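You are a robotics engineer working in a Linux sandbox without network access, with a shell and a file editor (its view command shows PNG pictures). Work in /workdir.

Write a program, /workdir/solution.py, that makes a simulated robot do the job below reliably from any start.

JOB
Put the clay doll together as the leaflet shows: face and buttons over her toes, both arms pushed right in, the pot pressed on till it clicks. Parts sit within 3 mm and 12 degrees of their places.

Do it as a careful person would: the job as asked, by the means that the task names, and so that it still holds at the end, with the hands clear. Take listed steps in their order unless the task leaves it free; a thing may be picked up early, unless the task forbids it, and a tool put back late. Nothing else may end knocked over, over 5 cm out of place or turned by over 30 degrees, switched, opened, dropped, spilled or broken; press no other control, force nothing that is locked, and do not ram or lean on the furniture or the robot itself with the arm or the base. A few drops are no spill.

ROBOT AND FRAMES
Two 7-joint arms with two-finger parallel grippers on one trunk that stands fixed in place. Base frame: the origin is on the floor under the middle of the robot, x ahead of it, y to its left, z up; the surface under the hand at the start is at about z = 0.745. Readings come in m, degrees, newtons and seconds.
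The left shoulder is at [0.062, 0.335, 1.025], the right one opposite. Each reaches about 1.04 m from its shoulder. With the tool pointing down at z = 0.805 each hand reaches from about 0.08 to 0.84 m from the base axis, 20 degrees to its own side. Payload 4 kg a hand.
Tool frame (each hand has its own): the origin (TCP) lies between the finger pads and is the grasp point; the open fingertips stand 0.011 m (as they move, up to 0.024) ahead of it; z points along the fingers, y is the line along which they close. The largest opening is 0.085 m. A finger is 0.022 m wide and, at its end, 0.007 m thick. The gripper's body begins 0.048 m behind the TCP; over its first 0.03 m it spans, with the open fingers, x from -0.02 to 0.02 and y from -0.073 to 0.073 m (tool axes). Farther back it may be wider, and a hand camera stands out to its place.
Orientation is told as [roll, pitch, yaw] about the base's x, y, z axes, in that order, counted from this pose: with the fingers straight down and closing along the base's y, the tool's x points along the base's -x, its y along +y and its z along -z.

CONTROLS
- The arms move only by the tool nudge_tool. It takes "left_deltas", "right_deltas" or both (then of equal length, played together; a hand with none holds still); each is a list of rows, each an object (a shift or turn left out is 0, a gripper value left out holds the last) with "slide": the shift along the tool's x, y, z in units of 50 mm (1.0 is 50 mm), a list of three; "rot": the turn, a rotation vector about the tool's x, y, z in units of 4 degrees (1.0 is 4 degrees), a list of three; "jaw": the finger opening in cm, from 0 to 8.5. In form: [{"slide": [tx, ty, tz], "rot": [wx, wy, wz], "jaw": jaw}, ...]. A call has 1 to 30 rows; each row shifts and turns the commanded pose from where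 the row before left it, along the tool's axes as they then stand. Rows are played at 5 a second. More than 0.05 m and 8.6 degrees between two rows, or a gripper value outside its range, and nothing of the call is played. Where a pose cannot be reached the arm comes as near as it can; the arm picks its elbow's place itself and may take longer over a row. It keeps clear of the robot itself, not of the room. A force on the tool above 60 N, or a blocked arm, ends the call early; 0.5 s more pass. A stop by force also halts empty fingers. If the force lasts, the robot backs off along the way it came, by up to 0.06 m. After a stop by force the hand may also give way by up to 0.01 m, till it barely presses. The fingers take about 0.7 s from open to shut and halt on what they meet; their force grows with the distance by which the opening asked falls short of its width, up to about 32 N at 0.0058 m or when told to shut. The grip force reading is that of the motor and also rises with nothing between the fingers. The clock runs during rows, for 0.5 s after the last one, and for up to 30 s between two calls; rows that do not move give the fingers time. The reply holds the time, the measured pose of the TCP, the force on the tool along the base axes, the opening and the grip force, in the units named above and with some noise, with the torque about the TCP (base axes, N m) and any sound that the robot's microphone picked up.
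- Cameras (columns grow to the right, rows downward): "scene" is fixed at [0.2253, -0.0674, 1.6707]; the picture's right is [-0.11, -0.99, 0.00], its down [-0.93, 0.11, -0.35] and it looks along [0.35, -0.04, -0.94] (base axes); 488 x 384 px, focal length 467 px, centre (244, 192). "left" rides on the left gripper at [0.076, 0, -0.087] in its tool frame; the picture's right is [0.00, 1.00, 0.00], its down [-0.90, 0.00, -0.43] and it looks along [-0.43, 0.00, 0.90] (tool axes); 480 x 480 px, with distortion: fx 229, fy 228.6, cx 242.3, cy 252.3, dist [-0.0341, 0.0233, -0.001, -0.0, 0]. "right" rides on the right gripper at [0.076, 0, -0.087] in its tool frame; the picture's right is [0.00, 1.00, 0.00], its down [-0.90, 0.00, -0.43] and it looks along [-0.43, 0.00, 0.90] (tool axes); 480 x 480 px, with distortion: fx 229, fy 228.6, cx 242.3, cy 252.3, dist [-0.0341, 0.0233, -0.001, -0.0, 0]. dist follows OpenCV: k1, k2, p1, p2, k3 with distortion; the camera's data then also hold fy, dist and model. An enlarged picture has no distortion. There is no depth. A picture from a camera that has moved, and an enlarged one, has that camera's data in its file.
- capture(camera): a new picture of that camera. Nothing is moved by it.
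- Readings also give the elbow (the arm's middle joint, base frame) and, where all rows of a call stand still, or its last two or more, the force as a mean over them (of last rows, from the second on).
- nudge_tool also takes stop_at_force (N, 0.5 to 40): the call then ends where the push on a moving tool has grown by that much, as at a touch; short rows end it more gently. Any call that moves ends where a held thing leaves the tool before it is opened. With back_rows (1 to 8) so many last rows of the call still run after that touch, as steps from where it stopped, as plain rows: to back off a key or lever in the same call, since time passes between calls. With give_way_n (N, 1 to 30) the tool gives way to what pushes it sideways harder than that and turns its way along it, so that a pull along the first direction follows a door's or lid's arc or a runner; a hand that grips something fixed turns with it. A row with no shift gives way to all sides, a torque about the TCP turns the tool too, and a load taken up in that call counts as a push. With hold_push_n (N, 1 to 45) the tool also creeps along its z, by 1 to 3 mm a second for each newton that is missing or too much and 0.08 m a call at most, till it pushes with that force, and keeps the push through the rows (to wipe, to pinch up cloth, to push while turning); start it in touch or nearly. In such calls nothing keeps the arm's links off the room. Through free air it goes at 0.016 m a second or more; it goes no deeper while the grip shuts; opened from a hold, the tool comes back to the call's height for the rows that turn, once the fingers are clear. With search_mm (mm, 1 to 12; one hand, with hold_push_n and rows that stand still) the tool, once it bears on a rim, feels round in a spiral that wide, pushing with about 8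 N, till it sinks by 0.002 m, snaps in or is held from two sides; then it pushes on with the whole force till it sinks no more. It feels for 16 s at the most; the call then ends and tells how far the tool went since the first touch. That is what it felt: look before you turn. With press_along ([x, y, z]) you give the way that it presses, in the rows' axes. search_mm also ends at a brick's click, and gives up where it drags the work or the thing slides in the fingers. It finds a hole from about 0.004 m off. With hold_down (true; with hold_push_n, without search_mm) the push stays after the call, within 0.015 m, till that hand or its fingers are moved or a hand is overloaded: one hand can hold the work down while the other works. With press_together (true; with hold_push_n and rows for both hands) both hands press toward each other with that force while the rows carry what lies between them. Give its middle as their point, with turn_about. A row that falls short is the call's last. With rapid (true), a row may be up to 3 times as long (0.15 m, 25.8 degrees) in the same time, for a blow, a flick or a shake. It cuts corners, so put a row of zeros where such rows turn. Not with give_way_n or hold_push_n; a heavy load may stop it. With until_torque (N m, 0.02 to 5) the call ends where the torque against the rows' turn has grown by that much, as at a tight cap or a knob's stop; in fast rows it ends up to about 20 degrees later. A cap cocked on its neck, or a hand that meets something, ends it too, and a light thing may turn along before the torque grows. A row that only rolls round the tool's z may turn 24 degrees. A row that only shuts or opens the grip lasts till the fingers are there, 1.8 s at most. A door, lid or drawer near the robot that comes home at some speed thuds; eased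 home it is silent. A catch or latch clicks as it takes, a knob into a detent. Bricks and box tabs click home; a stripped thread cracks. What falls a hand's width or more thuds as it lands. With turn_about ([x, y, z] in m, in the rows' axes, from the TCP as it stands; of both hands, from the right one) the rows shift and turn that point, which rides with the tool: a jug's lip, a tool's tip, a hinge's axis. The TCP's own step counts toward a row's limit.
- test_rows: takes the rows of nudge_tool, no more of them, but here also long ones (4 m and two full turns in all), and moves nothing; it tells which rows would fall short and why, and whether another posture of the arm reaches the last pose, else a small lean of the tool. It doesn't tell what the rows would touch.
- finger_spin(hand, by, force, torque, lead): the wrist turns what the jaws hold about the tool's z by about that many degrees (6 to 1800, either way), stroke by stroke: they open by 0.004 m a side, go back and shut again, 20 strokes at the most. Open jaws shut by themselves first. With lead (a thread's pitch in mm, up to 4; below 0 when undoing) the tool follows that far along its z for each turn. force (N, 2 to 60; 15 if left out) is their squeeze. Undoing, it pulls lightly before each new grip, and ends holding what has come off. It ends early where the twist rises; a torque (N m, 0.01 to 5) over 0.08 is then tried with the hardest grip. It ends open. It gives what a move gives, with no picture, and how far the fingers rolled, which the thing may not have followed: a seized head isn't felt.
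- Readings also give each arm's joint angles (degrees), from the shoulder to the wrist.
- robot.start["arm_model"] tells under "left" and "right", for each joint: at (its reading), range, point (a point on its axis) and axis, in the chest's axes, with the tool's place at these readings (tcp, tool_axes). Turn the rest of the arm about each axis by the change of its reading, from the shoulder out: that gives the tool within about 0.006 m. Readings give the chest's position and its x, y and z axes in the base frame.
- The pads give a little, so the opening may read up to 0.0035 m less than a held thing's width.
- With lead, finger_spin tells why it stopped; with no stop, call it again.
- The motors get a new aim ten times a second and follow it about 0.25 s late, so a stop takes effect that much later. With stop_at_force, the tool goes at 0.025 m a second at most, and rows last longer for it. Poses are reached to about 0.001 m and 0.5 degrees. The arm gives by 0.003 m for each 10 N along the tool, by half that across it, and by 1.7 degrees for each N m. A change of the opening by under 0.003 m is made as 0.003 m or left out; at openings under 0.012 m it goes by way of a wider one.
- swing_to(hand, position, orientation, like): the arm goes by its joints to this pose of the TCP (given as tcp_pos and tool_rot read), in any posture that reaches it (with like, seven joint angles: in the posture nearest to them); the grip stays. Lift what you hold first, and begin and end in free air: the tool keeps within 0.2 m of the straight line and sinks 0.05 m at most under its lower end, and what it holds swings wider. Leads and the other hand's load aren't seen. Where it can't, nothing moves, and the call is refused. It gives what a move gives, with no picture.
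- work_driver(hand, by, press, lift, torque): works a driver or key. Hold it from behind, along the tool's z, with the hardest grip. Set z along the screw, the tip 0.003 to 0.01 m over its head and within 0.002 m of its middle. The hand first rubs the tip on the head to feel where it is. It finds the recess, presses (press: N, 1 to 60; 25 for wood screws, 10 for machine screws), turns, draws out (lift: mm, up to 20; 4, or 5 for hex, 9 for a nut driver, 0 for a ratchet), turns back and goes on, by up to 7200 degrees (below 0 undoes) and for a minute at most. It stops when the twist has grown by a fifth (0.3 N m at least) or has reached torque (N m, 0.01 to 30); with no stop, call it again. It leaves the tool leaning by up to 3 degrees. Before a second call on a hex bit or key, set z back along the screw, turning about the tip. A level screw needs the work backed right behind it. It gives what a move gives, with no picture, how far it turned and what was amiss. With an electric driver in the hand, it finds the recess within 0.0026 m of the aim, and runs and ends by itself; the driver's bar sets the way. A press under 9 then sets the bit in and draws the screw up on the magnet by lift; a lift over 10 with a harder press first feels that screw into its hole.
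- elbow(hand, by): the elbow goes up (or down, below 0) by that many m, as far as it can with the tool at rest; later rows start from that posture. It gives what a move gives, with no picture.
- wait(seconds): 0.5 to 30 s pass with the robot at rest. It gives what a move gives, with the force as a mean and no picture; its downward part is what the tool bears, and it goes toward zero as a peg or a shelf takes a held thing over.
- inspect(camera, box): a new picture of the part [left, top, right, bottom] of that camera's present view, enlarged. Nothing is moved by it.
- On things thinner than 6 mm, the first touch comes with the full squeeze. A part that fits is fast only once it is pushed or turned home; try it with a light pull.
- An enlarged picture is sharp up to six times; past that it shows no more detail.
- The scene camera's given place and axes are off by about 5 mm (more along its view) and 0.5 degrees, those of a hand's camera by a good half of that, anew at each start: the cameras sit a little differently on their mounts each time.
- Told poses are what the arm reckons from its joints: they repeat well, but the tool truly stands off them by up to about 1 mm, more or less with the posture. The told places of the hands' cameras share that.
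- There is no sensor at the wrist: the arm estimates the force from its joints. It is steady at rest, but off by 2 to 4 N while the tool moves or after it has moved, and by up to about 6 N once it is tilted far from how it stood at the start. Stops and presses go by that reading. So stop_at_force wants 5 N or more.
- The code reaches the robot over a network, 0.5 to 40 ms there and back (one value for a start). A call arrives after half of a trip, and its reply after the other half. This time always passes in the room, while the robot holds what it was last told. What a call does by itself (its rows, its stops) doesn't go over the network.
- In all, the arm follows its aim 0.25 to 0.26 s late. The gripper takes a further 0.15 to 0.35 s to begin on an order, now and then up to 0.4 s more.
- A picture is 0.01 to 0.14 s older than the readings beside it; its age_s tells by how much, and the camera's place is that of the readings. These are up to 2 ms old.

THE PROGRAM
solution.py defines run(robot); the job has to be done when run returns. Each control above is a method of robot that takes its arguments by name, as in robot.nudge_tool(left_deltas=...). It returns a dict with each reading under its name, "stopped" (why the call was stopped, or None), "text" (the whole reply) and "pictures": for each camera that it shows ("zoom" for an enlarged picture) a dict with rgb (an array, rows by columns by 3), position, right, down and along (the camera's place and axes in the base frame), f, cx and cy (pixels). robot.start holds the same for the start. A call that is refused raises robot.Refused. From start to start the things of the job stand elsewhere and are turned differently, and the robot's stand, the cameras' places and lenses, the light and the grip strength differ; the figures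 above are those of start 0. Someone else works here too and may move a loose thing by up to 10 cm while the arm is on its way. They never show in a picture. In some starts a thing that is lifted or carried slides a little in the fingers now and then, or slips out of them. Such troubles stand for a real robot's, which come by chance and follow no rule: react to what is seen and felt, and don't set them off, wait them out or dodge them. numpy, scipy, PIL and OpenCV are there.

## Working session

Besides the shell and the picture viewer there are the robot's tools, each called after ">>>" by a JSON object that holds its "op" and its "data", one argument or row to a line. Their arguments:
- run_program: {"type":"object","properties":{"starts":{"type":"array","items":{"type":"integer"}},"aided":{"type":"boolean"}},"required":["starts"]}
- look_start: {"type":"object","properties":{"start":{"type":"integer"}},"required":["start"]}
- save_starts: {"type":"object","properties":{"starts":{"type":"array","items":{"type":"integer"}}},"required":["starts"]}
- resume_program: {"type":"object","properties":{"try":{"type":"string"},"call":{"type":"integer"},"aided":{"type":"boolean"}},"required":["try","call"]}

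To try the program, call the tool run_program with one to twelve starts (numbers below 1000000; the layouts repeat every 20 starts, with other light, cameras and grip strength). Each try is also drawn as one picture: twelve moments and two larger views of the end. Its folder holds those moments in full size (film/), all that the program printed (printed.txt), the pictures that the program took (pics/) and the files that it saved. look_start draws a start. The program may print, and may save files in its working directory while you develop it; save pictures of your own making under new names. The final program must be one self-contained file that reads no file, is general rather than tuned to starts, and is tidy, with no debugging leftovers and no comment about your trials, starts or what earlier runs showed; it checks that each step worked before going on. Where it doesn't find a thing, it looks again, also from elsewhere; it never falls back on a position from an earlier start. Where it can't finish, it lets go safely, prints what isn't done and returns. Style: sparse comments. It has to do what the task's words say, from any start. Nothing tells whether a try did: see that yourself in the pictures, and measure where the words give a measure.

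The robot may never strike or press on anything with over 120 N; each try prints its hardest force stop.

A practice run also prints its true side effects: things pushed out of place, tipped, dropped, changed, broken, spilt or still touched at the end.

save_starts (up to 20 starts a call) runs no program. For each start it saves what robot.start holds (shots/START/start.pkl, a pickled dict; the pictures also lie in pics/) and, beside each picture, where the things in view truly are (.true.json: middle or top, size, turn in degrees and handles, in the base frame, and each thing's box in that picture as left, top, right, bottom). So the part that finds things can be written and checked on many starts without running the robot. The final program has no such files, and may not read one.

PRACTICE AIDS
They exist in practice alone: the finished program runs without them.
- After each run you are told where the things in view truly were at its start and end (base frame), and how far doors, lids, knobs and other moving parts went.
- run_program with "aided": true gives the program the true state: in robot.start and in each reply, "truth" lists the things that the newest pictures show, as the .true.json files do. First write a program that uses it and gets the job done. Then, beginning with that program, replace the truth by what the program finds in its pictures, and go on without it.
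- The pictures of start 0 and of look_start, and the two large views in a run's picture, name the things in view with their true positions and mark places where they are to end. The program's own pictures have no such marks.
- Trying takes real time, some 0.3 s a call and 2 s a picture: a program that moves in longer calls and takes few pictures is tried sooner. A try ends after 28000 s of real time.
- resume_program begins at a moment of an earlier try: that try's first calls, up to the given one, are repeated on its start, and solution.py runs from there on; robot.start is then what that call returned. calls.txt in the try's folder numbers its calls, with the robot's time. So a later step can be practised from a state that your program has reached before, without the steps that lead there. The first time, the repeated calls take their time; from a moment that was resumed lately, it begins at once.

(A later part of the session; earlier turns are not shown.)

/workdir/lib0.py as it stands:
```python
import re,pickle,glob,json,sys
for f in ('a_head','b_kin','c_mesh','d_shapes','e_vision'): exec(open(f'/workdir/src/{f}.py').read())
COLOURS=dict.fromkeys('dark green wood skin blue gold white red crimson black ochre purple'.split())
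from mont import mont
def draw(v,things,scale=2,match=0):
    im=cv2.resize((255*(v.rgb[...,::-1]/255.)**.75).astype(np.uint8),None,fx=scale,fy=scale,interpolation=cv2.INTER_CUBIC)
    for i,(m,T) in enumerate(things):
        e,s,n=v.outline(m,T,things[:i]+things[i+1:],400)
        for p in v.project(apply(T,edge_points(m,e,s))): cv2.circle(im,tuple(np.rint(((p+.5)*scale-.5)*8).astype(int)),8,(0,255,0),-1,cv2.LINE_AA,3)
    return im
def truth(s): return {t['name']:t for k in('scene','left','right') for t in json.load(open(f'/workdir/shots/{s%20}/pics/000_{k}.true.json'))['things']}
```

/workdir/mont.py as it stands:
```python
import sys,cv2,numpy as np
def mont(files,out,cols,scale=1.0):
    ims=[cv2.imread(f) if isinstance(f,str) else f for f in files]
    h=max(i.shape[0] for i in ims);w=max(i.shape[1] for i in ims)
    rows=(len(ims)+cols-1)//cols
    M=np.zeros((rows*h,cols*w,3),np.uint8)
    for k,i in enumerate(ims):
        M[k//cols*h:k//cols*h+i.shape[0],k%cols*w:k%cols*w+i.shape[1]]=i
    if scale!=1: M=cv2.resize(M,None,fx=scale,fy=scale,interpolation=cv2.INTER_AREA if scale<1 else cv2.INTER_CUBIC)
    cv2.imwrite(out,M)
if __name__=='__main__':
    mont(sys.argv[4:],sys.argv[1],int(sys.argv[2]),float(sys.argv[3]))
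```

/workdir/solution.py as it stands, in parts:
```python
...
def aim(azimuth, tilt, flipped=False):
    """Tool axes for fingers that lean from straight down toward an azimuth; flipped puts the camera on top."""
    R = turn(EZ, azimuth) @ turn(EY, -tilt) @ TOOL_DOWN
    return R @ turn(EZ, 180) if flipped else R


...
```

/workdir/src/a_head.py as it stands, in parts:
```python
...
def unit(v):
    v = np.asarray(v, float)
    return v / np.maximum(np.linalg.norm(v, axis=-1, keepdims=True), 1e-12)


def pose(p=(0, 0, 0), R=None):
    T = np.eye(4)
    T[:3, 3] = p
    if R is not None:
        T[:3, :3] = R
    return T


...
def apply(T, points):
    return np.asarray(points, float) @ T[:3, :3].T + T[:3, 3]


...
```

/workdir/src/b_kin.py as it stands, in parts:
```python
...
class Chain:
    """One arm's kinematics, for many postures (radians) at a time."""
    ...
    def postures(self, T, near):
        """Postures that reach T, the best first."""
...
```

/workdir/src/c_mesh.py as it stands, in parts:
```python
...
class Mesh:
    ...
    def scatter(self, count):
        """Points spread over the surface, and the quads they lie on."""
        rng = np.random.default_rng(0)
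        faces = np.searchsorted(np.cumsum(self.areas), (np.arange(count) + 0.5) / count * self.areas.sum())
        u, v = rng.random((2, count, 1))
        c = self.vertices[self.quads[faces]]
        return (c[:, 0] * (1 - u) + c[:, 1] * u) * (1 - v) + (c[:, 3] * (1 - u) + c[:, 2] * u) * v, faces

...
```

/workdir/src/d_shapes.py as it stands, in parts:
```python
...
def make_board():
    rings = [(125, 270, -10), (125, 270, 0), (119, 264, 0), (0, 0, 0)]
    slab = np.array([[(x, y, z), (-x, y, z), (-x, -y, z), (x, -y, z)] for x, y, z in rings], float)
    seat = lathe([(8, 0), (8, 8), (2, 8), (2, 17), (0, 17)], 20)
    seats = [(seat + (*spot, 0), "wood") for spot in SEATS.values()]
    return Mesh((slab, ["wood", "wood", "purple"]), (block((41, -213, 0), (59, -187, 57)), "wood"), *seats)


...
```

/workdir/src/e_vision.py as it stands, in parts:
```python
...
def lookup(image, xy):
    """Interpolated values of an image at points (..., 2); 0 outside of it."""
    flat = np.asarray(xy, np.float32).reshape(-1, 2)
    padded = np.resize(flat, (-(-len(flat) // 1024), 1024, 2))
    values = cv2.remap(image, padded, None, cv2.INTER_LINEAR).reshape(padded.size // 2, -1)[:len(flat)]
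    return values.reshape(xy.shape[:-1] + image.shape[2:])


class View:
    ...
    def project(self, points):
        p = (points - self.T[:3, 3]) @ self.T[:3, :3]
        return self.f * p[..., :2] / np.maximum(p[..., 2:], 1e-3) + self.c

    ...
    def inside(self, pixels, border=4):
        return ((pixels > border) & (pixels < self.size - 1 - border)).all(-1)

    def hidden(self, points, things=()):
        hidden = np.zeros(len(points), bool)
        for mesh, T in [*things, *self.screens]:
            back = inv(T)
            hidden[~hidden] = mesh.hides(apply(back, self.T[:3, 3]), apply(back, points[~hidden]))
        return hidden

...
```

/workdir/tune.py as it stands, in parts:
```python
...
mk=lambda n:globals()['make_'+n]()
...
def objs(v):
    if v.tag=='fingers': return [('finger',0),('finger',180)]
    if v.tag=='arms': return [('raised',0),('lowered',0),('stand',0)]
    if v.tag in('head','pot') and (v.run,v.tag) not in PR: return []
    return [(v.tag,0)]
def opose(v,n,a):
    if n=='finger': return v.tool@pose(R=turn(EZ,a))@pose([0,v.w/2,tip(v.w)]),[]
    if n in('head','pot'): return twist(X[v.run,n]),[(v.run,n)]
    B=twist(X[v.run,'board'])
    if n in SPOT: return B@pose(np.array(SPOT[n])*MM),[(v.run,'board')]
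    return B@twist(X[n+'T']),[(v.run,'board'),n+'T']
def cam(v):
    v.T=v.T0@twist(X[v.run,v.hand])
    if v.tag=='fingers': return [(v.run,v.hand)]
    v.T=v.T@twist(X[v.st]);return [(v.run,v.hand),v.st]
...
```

View /tmp/a.png

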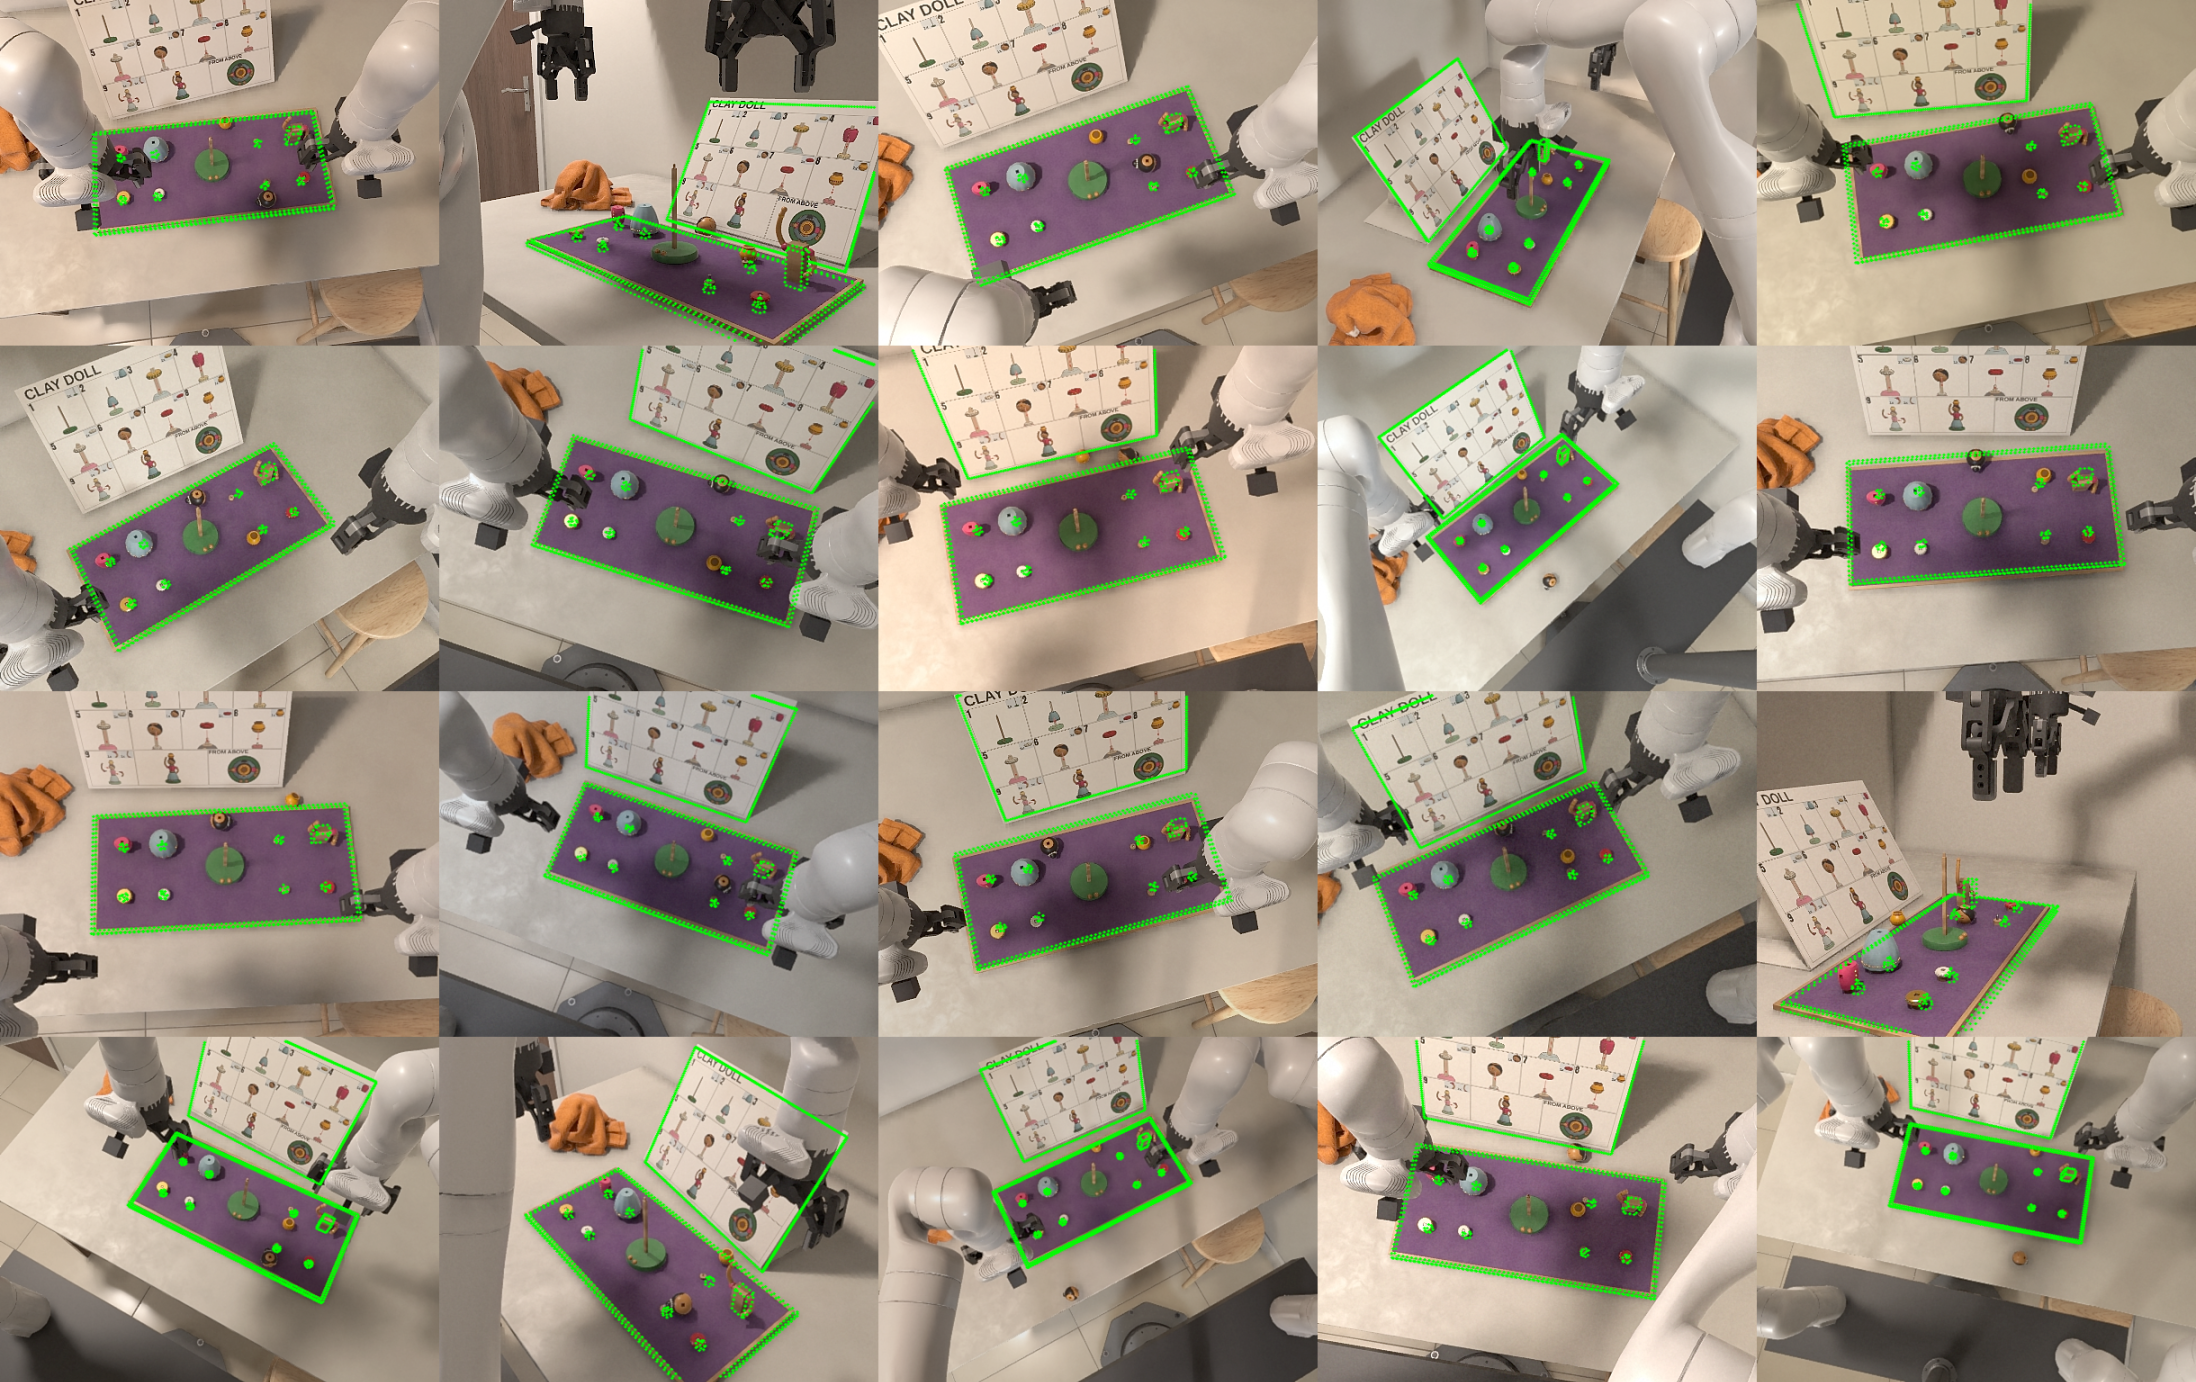

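```bash
cd /workdir && cat > /tmp/t.py <<'E'
exec(open('lib0.py').read())
np.set_printoptions(precision=0,suppress=True,linewidth=200)
st=pickle.load(open(f'shots/0/start.pkl','rb'))
chest=pose(st['chest position'],np.array(st['chest axes']).T)
for h,s in(('left',1),('right',-1)):
    ch=Chain(st['arm_model'][h],chest)
    for az in (0,-45*s,-90*s):
        T=pose([.42,.3*s,1.05],aim(az,0,True));print(h,'rest',az,np.degrees(ch.postures(T,ch.home)[0]))
    for p in([.478,-.135,.93],[.628,.065,.93],[.478,-.035,.8]):
        for az,t in((0,45),(-45*s,45),(-90*s,45),(-135*s,45),(-45*s,75),(-90*s,75),(-120*s,75)):
            q=ch.postures(pose(p,aim(az,t,True)),ch.home)
            print(h,p,az,t,[np.degrees(q[m][0]) for m in (q[:,5]>0,q[:,5]<0) if m.any()])
E
./py /tmp/t.py
```

```text
left rest 0 [-13.   9. -21.  97.   3.  75.  -8.]
left rest -45 [-13.   9. -20.  97.   3.  75.  37.]
left rest -90 [ -9.   9. -16.  97.   2.  75.  83.]
left [0.478, -0.135, 0.93] 0 45 [array([  40.,   49.,  -48.,   90.,   87.,   75., -118.]), array([ 39.,  50., -50.,  90., -92., -77.,  62.])]
left [0.478, -0.135, 0.93] -45 45 [array([ 19.,  38., -46., 110., 108.,  29., -99.]), array([  9.,  49., -65., 110., -71., -44.,  89.])]
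left [0.478, -0.135, 0.93] -90 45 [array([  8.,  43., -37.,  95., -31.,  27.,  84.]), array([ 16.,  40., -23.,  95., 132., -32., -83.])]
left [0.478, -0.135, 0.93] -135 45 [array([ 16.,  62., -37.,  51., -13.,  80., 101.]), array([ 28.,  57.,  -1.,  52., 138., -88., -65.])]
left [0.478, -0.135, 0.93] -45 75 [array([  99.,   81.,   81.,  131., -167.,   74.,   99.]), array([ 17.,  59., -49., 128., -12., -76.,  42.])]
left [0.478, -0.135, 0.93] -90 75 [array([  22.,   50.,    1.,  106., -104.,   68.,  156.]), array([  5.,  53., -24., 105.,  83., -51., -21.])]
left [0.478, -0.135, 0.93] -120 75 [array([  7.,  66., -28.,  70., -51.,  72., 125.]), array([ 12.,  63., -16.,  70., 119., -79., -50.])]
left [0.628, 0.065, 0.93] 0 45 [array([   7.,   42.,  -47.,  104.,   97.,   52., -110.]), array([  7.,  42., -48., 104., -83., -53.,  70.])]
left [0.628, 0.065, 0.93] -45 45 [array([ -5.,  35., -29., 106., -67.,   6.,  96.]), array([  7.,  32., -12., 107.,  96., -15., -71.])]
left [0.628, 0.065, 0.93] -90 45 [array([  0.,  47.,  -8.,  76., -46.,  62., 108.]), array([  8.,  46.,   6.,  76., 125., -67., -67.])]
left [0.628, 0.065, 0.93] -135 45 []
left [0.628, 0.065, 0.93] -45 75 [array([  30.,   49.,   31.,  124., -141.,   80.,  155.]), array([ -4.,  48., -17., 123.,  37., -59.,   4.])]
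left [0.628, 0.065, 0.93] -90 75 [array([-16.,  62., -24.,  79., -61.,  67., 132.]), array([ -6.,  59.,  -4.,  79., 105., -79., -43.])]
left [0.628, 0.065, 0.93] -120 75 [array([ -6.,  83., -37.,  24., -32., 106., 109.]), array([  -2.,   81.,  -13.,   25.,  126., -110.,  -67.])]
left [0.478, -0.035, 0.8] 0 45 [array([  28.,   62.,  -52.,  112.,  108.,   78., -141.]), array([ 29.,  61., -50., 112., -72., -77.,  39.])]
left [0.478, -0.035, 0.8] -45 45 [array([   8.,   55.,  -45.,  127.,  152.,   43., -128.]), array([ 10.,  53., -41., 127., -25., -42.,  48.])]
left [0.478, -0.035, 0.8] -90 45 [array([ -4.,  55., -36., 107., -53.,  17., 125.]), array([  0.,  53., -29., 107., 116., -23., -46.])]
left [0.478, -0.035, 0.8] -135 45 [array([ 10.,  64., -21.,  68., -24.,  70., 124.]), array([ 20.,  62.,  -1.,  69., 140., -76., -46.])]
left [0.478, -0.035, 0.8] -45 75 [array([  -9.,  100.,  -57.,  134., -163.,   84., -104.]), array([ 12.,  78., -28., 135.,  15., -95.,  36.])]
left [0.478, -0.035, 0.8] -90 75 [array([-29.,  92., -61., 105., -38.,  16., 142.]), array([  9.,  67.,   1., 107.,  83., -75.,  -7.])]
left [0.478, -0.035, 0.8] -120 75 [array([ -3.,  77., -26.,  72., -44.,  73., 139.]), array([  4.,  75., -13.,  72., 124., -80., -36.])]
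right rest 0 [-50.  22. -75.  96.  22.  79. -28.]
right rest 45 [-49.  21. -73.  96.  20.  78.  18.]
right rest 90 [-50.  23. -76.  96.  23.  79.  60.]
right [0.478, -0.135, 0.93] 0 45 [array([  -6.,   40.,  -73.,  132.,  101.,   71., -129.]), array([ -2.,  34., -64., 132., -80., -62.,  49.])]
right [0.478, -0.135, 0.93] 45 45 [array([-44.,  43., -79., 134., 119.,  23., -81.]), array([-43.,  41., -76., 134., -58., -21.,  95.])]
right [0.478, -0.135, 0.93] 90 45 [array([-42.,  48., -62., 107.,  -6.,  38.,  87.]), array([ 15.,  32.,  26., 109., 116., -70., -42.])]
right [0.478, -0.135, 0.93] 135 45 [array([-17.,  54., -43.,  74.,  -6.,  84., 118.]), array([ 14.,  47.,  20.,  75., 138., -98., -32.])]
right [0.478, -0.135, 0.93] 45 75 []
right [0.478, -0.135, 0.93] 90 75 [array([-43.,  60., -45., 109., -48.,  51., 140.]), array([-43.,  60., -45., 109., 132., -51., -39.])]
right [0.478, -0.135, 0.93] 120 75 [array([-26.,  66., -38.,  78., -29.,  85., 128.]), array([-25.,  65., -36.,  78., 149., -86., -51.])]
right [0.628, 0.065, 0.93] 0 45 [array([  19.,   55.,  -57.,   85.,   97.,   70., -103.]), array([ 17.,  58., -63.,  85., -79., -75.,  77.])]
right [0.628, 0.065, 0.93] 45 45 [array([  0.,  47., -51.,  96.,  87.,  20., -58.]), array([  2.,  46., -46.,  96., -95., -17., 122.])]
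right [0.628, 0.065, 0.93] 90 45 [array([  6.,  52., -22.,  69., -33.,  51.,  90.]), array([ 19.,  49.,   3.,  69., 125., -60., -78.])]
right [0.628, 0.065, 0.93] 135 45 []
right [0.628, 0.065, 0.93] 45 75 [array([  33.,   47.,    8.,  116., -159.,   61.,  168.]), array([ 12.,  50., -21., 115.,  16., -54.,  11.])]
right [0.628, 0.065, 0.93] 90 75 [array([ -3.,  62., -24.,  77., -70.,  58., 132.]), array([-12.,  68., -44.,  77., 128., -46., -56.])]
right [0.628, 0.065, 0.93] 120 75 [array([  8.,  87., -33.,  12., -39., 103., 102.]), array([   8.,   87.,  -33.,   12.,  140., -103.,  -78.])]
right [0.478, -0.035, 0.8] 0 45 [array([  20.,   61.,  -55.,  123.,  114.,   81., -145.]), array([ 21.,  60., -52., 123., -67., -78.,  33.])]
right [0.478, -0.035, 0.8] 45 45 [array([ -13.,   66.,  -62.,  134.,  148.,   52., -106.]), array([  5.,  48., -31., 134.,  -6., -41.,  33.])]
right [0.478, -0.035, 0.8] 90 45 [array([ -9.,  52., -29., 110., -59.,  26., 137.]), array([-19.,  59., -46., 110., 154., -16., -72.])]
right [0.478, -0.035, 0.8] 135 45 [array([  3.,  62., -21.,  74., -22.,  71., 130.]), array([  5.,  61., -17.,  74., 155., -72., -48.])]
right [0.478, -0.035, 0.8] 45 75 []
right [0.478, -0.035, 0.8] 90 75 [array([-36.,  87., -55., 106., -38.,  25., 143.]), array([-29.,  78., -41., 107., 119., -37., -18.])]
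right [0.478, -0.035, 0.8] 120 75 [array([ -9.,  76., -24.,  74., -41.,  77., 141.]), array([-11.,  77., -28.,  74., 142., -76., -41.])]
```

```bash
cd /workdir
cat > /tmp/t.py <<'E'
import sys;sys.argv=['','']
exec(open('tune.py').read())
M={n:mk(n) for n in names};B=make_board()
data={}
for v in views:
    if v.tag=='fingers' or not objs(v): continue
    cam(v);th=[(M[n],opose(v,n,a)[0]) for n,a in objs(v)]
    im=cv2.GaussianBlur(v.rgb.astype(np.float32),(0,0),1)
    for m,T in th:
        p,f=m.scatter(800);P=apply(T,p);px=v.project(P)
        ok=v.inside(px)&~v.hidden(P,th)&((unit(v.T[:3,3]-P)*(m.normals[f]@T[:3,:3].T)).sum(1)>.3)
        for c,rgb in zip(m.colours[f][ok],lookup(im,px)[ok]): data.setdefault((v.run,v.hand),{}).setdefault(list(COLOURS)[c],[]).append(rgb)
    s=im[::12,::12].reshape(-1,3);pur=(s[:,0]>s[:,1]*1.1)&(s[:,2]>s[:,1]*1.15)&(s[:,0]<s[:,2]*1.4)
    data[v.run,v.hand].setdefault('purple',[]).extend(s[pur])
    g=(s.min(1)>.7*s.max(1))&(s.min(1)>70)&~pur&(s[:,0]>s[:,2]);data[v.run,v.hand].setdefault('grey',[]).extend(s[g])
def feat(x):
    x=np.array(x)+3;m=x.mean(1);return np.stack([(x[:,0]-x[:,1])/m,(x[:,1]-x[:,2])/m,x.max(1)/255],1)
np.set_printoptions(precision=2,suppress=True,linewidth=200)
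ims=[];allc={}
for k,d in data.items():
    ref=np.median(d['purple'],0);print(k,ref.round(),np.median(d['grey'],0).round())
    im=np.full((560,560,3),255,np.uint8)
    for c,x in d.items():
        x=np.array(x)*np.array([96,72,112])/ref;f=feat(x);allc.setdefault(c,[]).append(f)
        for a,rgb in list(zip(f,x))[::max(1,len(f)//500)]: cv2.circle(im,(int(140+a[0]*200),int(400-a[1]*200)),1,tuple(float(u) for u in np.minimum(rgb[::-1],200)),-1)
        a=np.median(f,0);cv2.putText(im,c,(int(150+a[0]*200),int(400-a[1]*200)),0,.4,(0,0,0))
    cv2.drawMarker(im,(140,400),(0,0,255));ims.append(im)
for c,f in allc.items(): print(c,*np.percentile(np.vstack(f),[5,50,95],axis=0).T)
mont(ims,'/tmp/a.png',4,.8)
E
./py /tmp/t.py
```

```text
('009_start11', 'left') [90. 58. 90.] [180. 161. 151.]
('009_start11', 'right') [78. 53. 83.] [144. 137. 127.]
('010_start15', 'left') [86. 56. 81.] [181. 164. 144.]
('010_start15', 'right') [81. 53. 79.] [167. 154. 137.]
('010_start16', 'left') [88. 56. 82.] [192. 171. 150.]
('010_start16', 'right') [81. 52. 75.] [156. 142. 120.]
('003', 'left') [115.  78. 114.] [238. 227. 204.]
('003', 'right') [104.  71. 105.] [195. 184. 165.]
dark [-0.05  0.71  1.95] [-0.39  0.06  0.79] [0.14 0.3  0.63]
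blue [-0.26 -0.23  0.01] [-0.18 -0.08 -0.01] [0.31 0.52 0.79]
purple [0.22 0.25 0.33] [-0.45 -0.41 -0.37] [0.18 0.45 0.52]
grey [-0.08 -0.04 -0.02] [0.02 0.06 0.1 ] [0.52 0.79 1.01]
crimson [0.66 1.13 1.38] [-0.47 -0.31 -0.03] [0.28 0.51 0.86]
gold [-0.15  0.26  0.58] [-0.04  0.61  0.7 ] [0.31 0.7  1.3 ]
white [-0.1  -0.03  0.08] [-0.04  0.07  0.09] [0.37 0.92 1.03]
green [-0.66 -0.52 -0.18] [0.13 0.5  0.62] [0.16 0.5  0.8 ]
wood [0.15 0.25 0.33] [0.19 0.3  0.39] [0.28 0.44 0.73]
skin [0.1  0.42 0.54] [0.05 0.45 0.59] [0.21 0.49 0.8 ]
black [-0.03  0.09  0.36] [-0.4   0.    0.11] [0.09 0.16 0.32]
ochre [0.29 0.52 0.77] [0.31 0.82 1.13] [0.28 0.55 0.98]
red [1.16 1.58 1.85] [-0.2  -0.04  0.02] [0.37 0.73 0.82]
```

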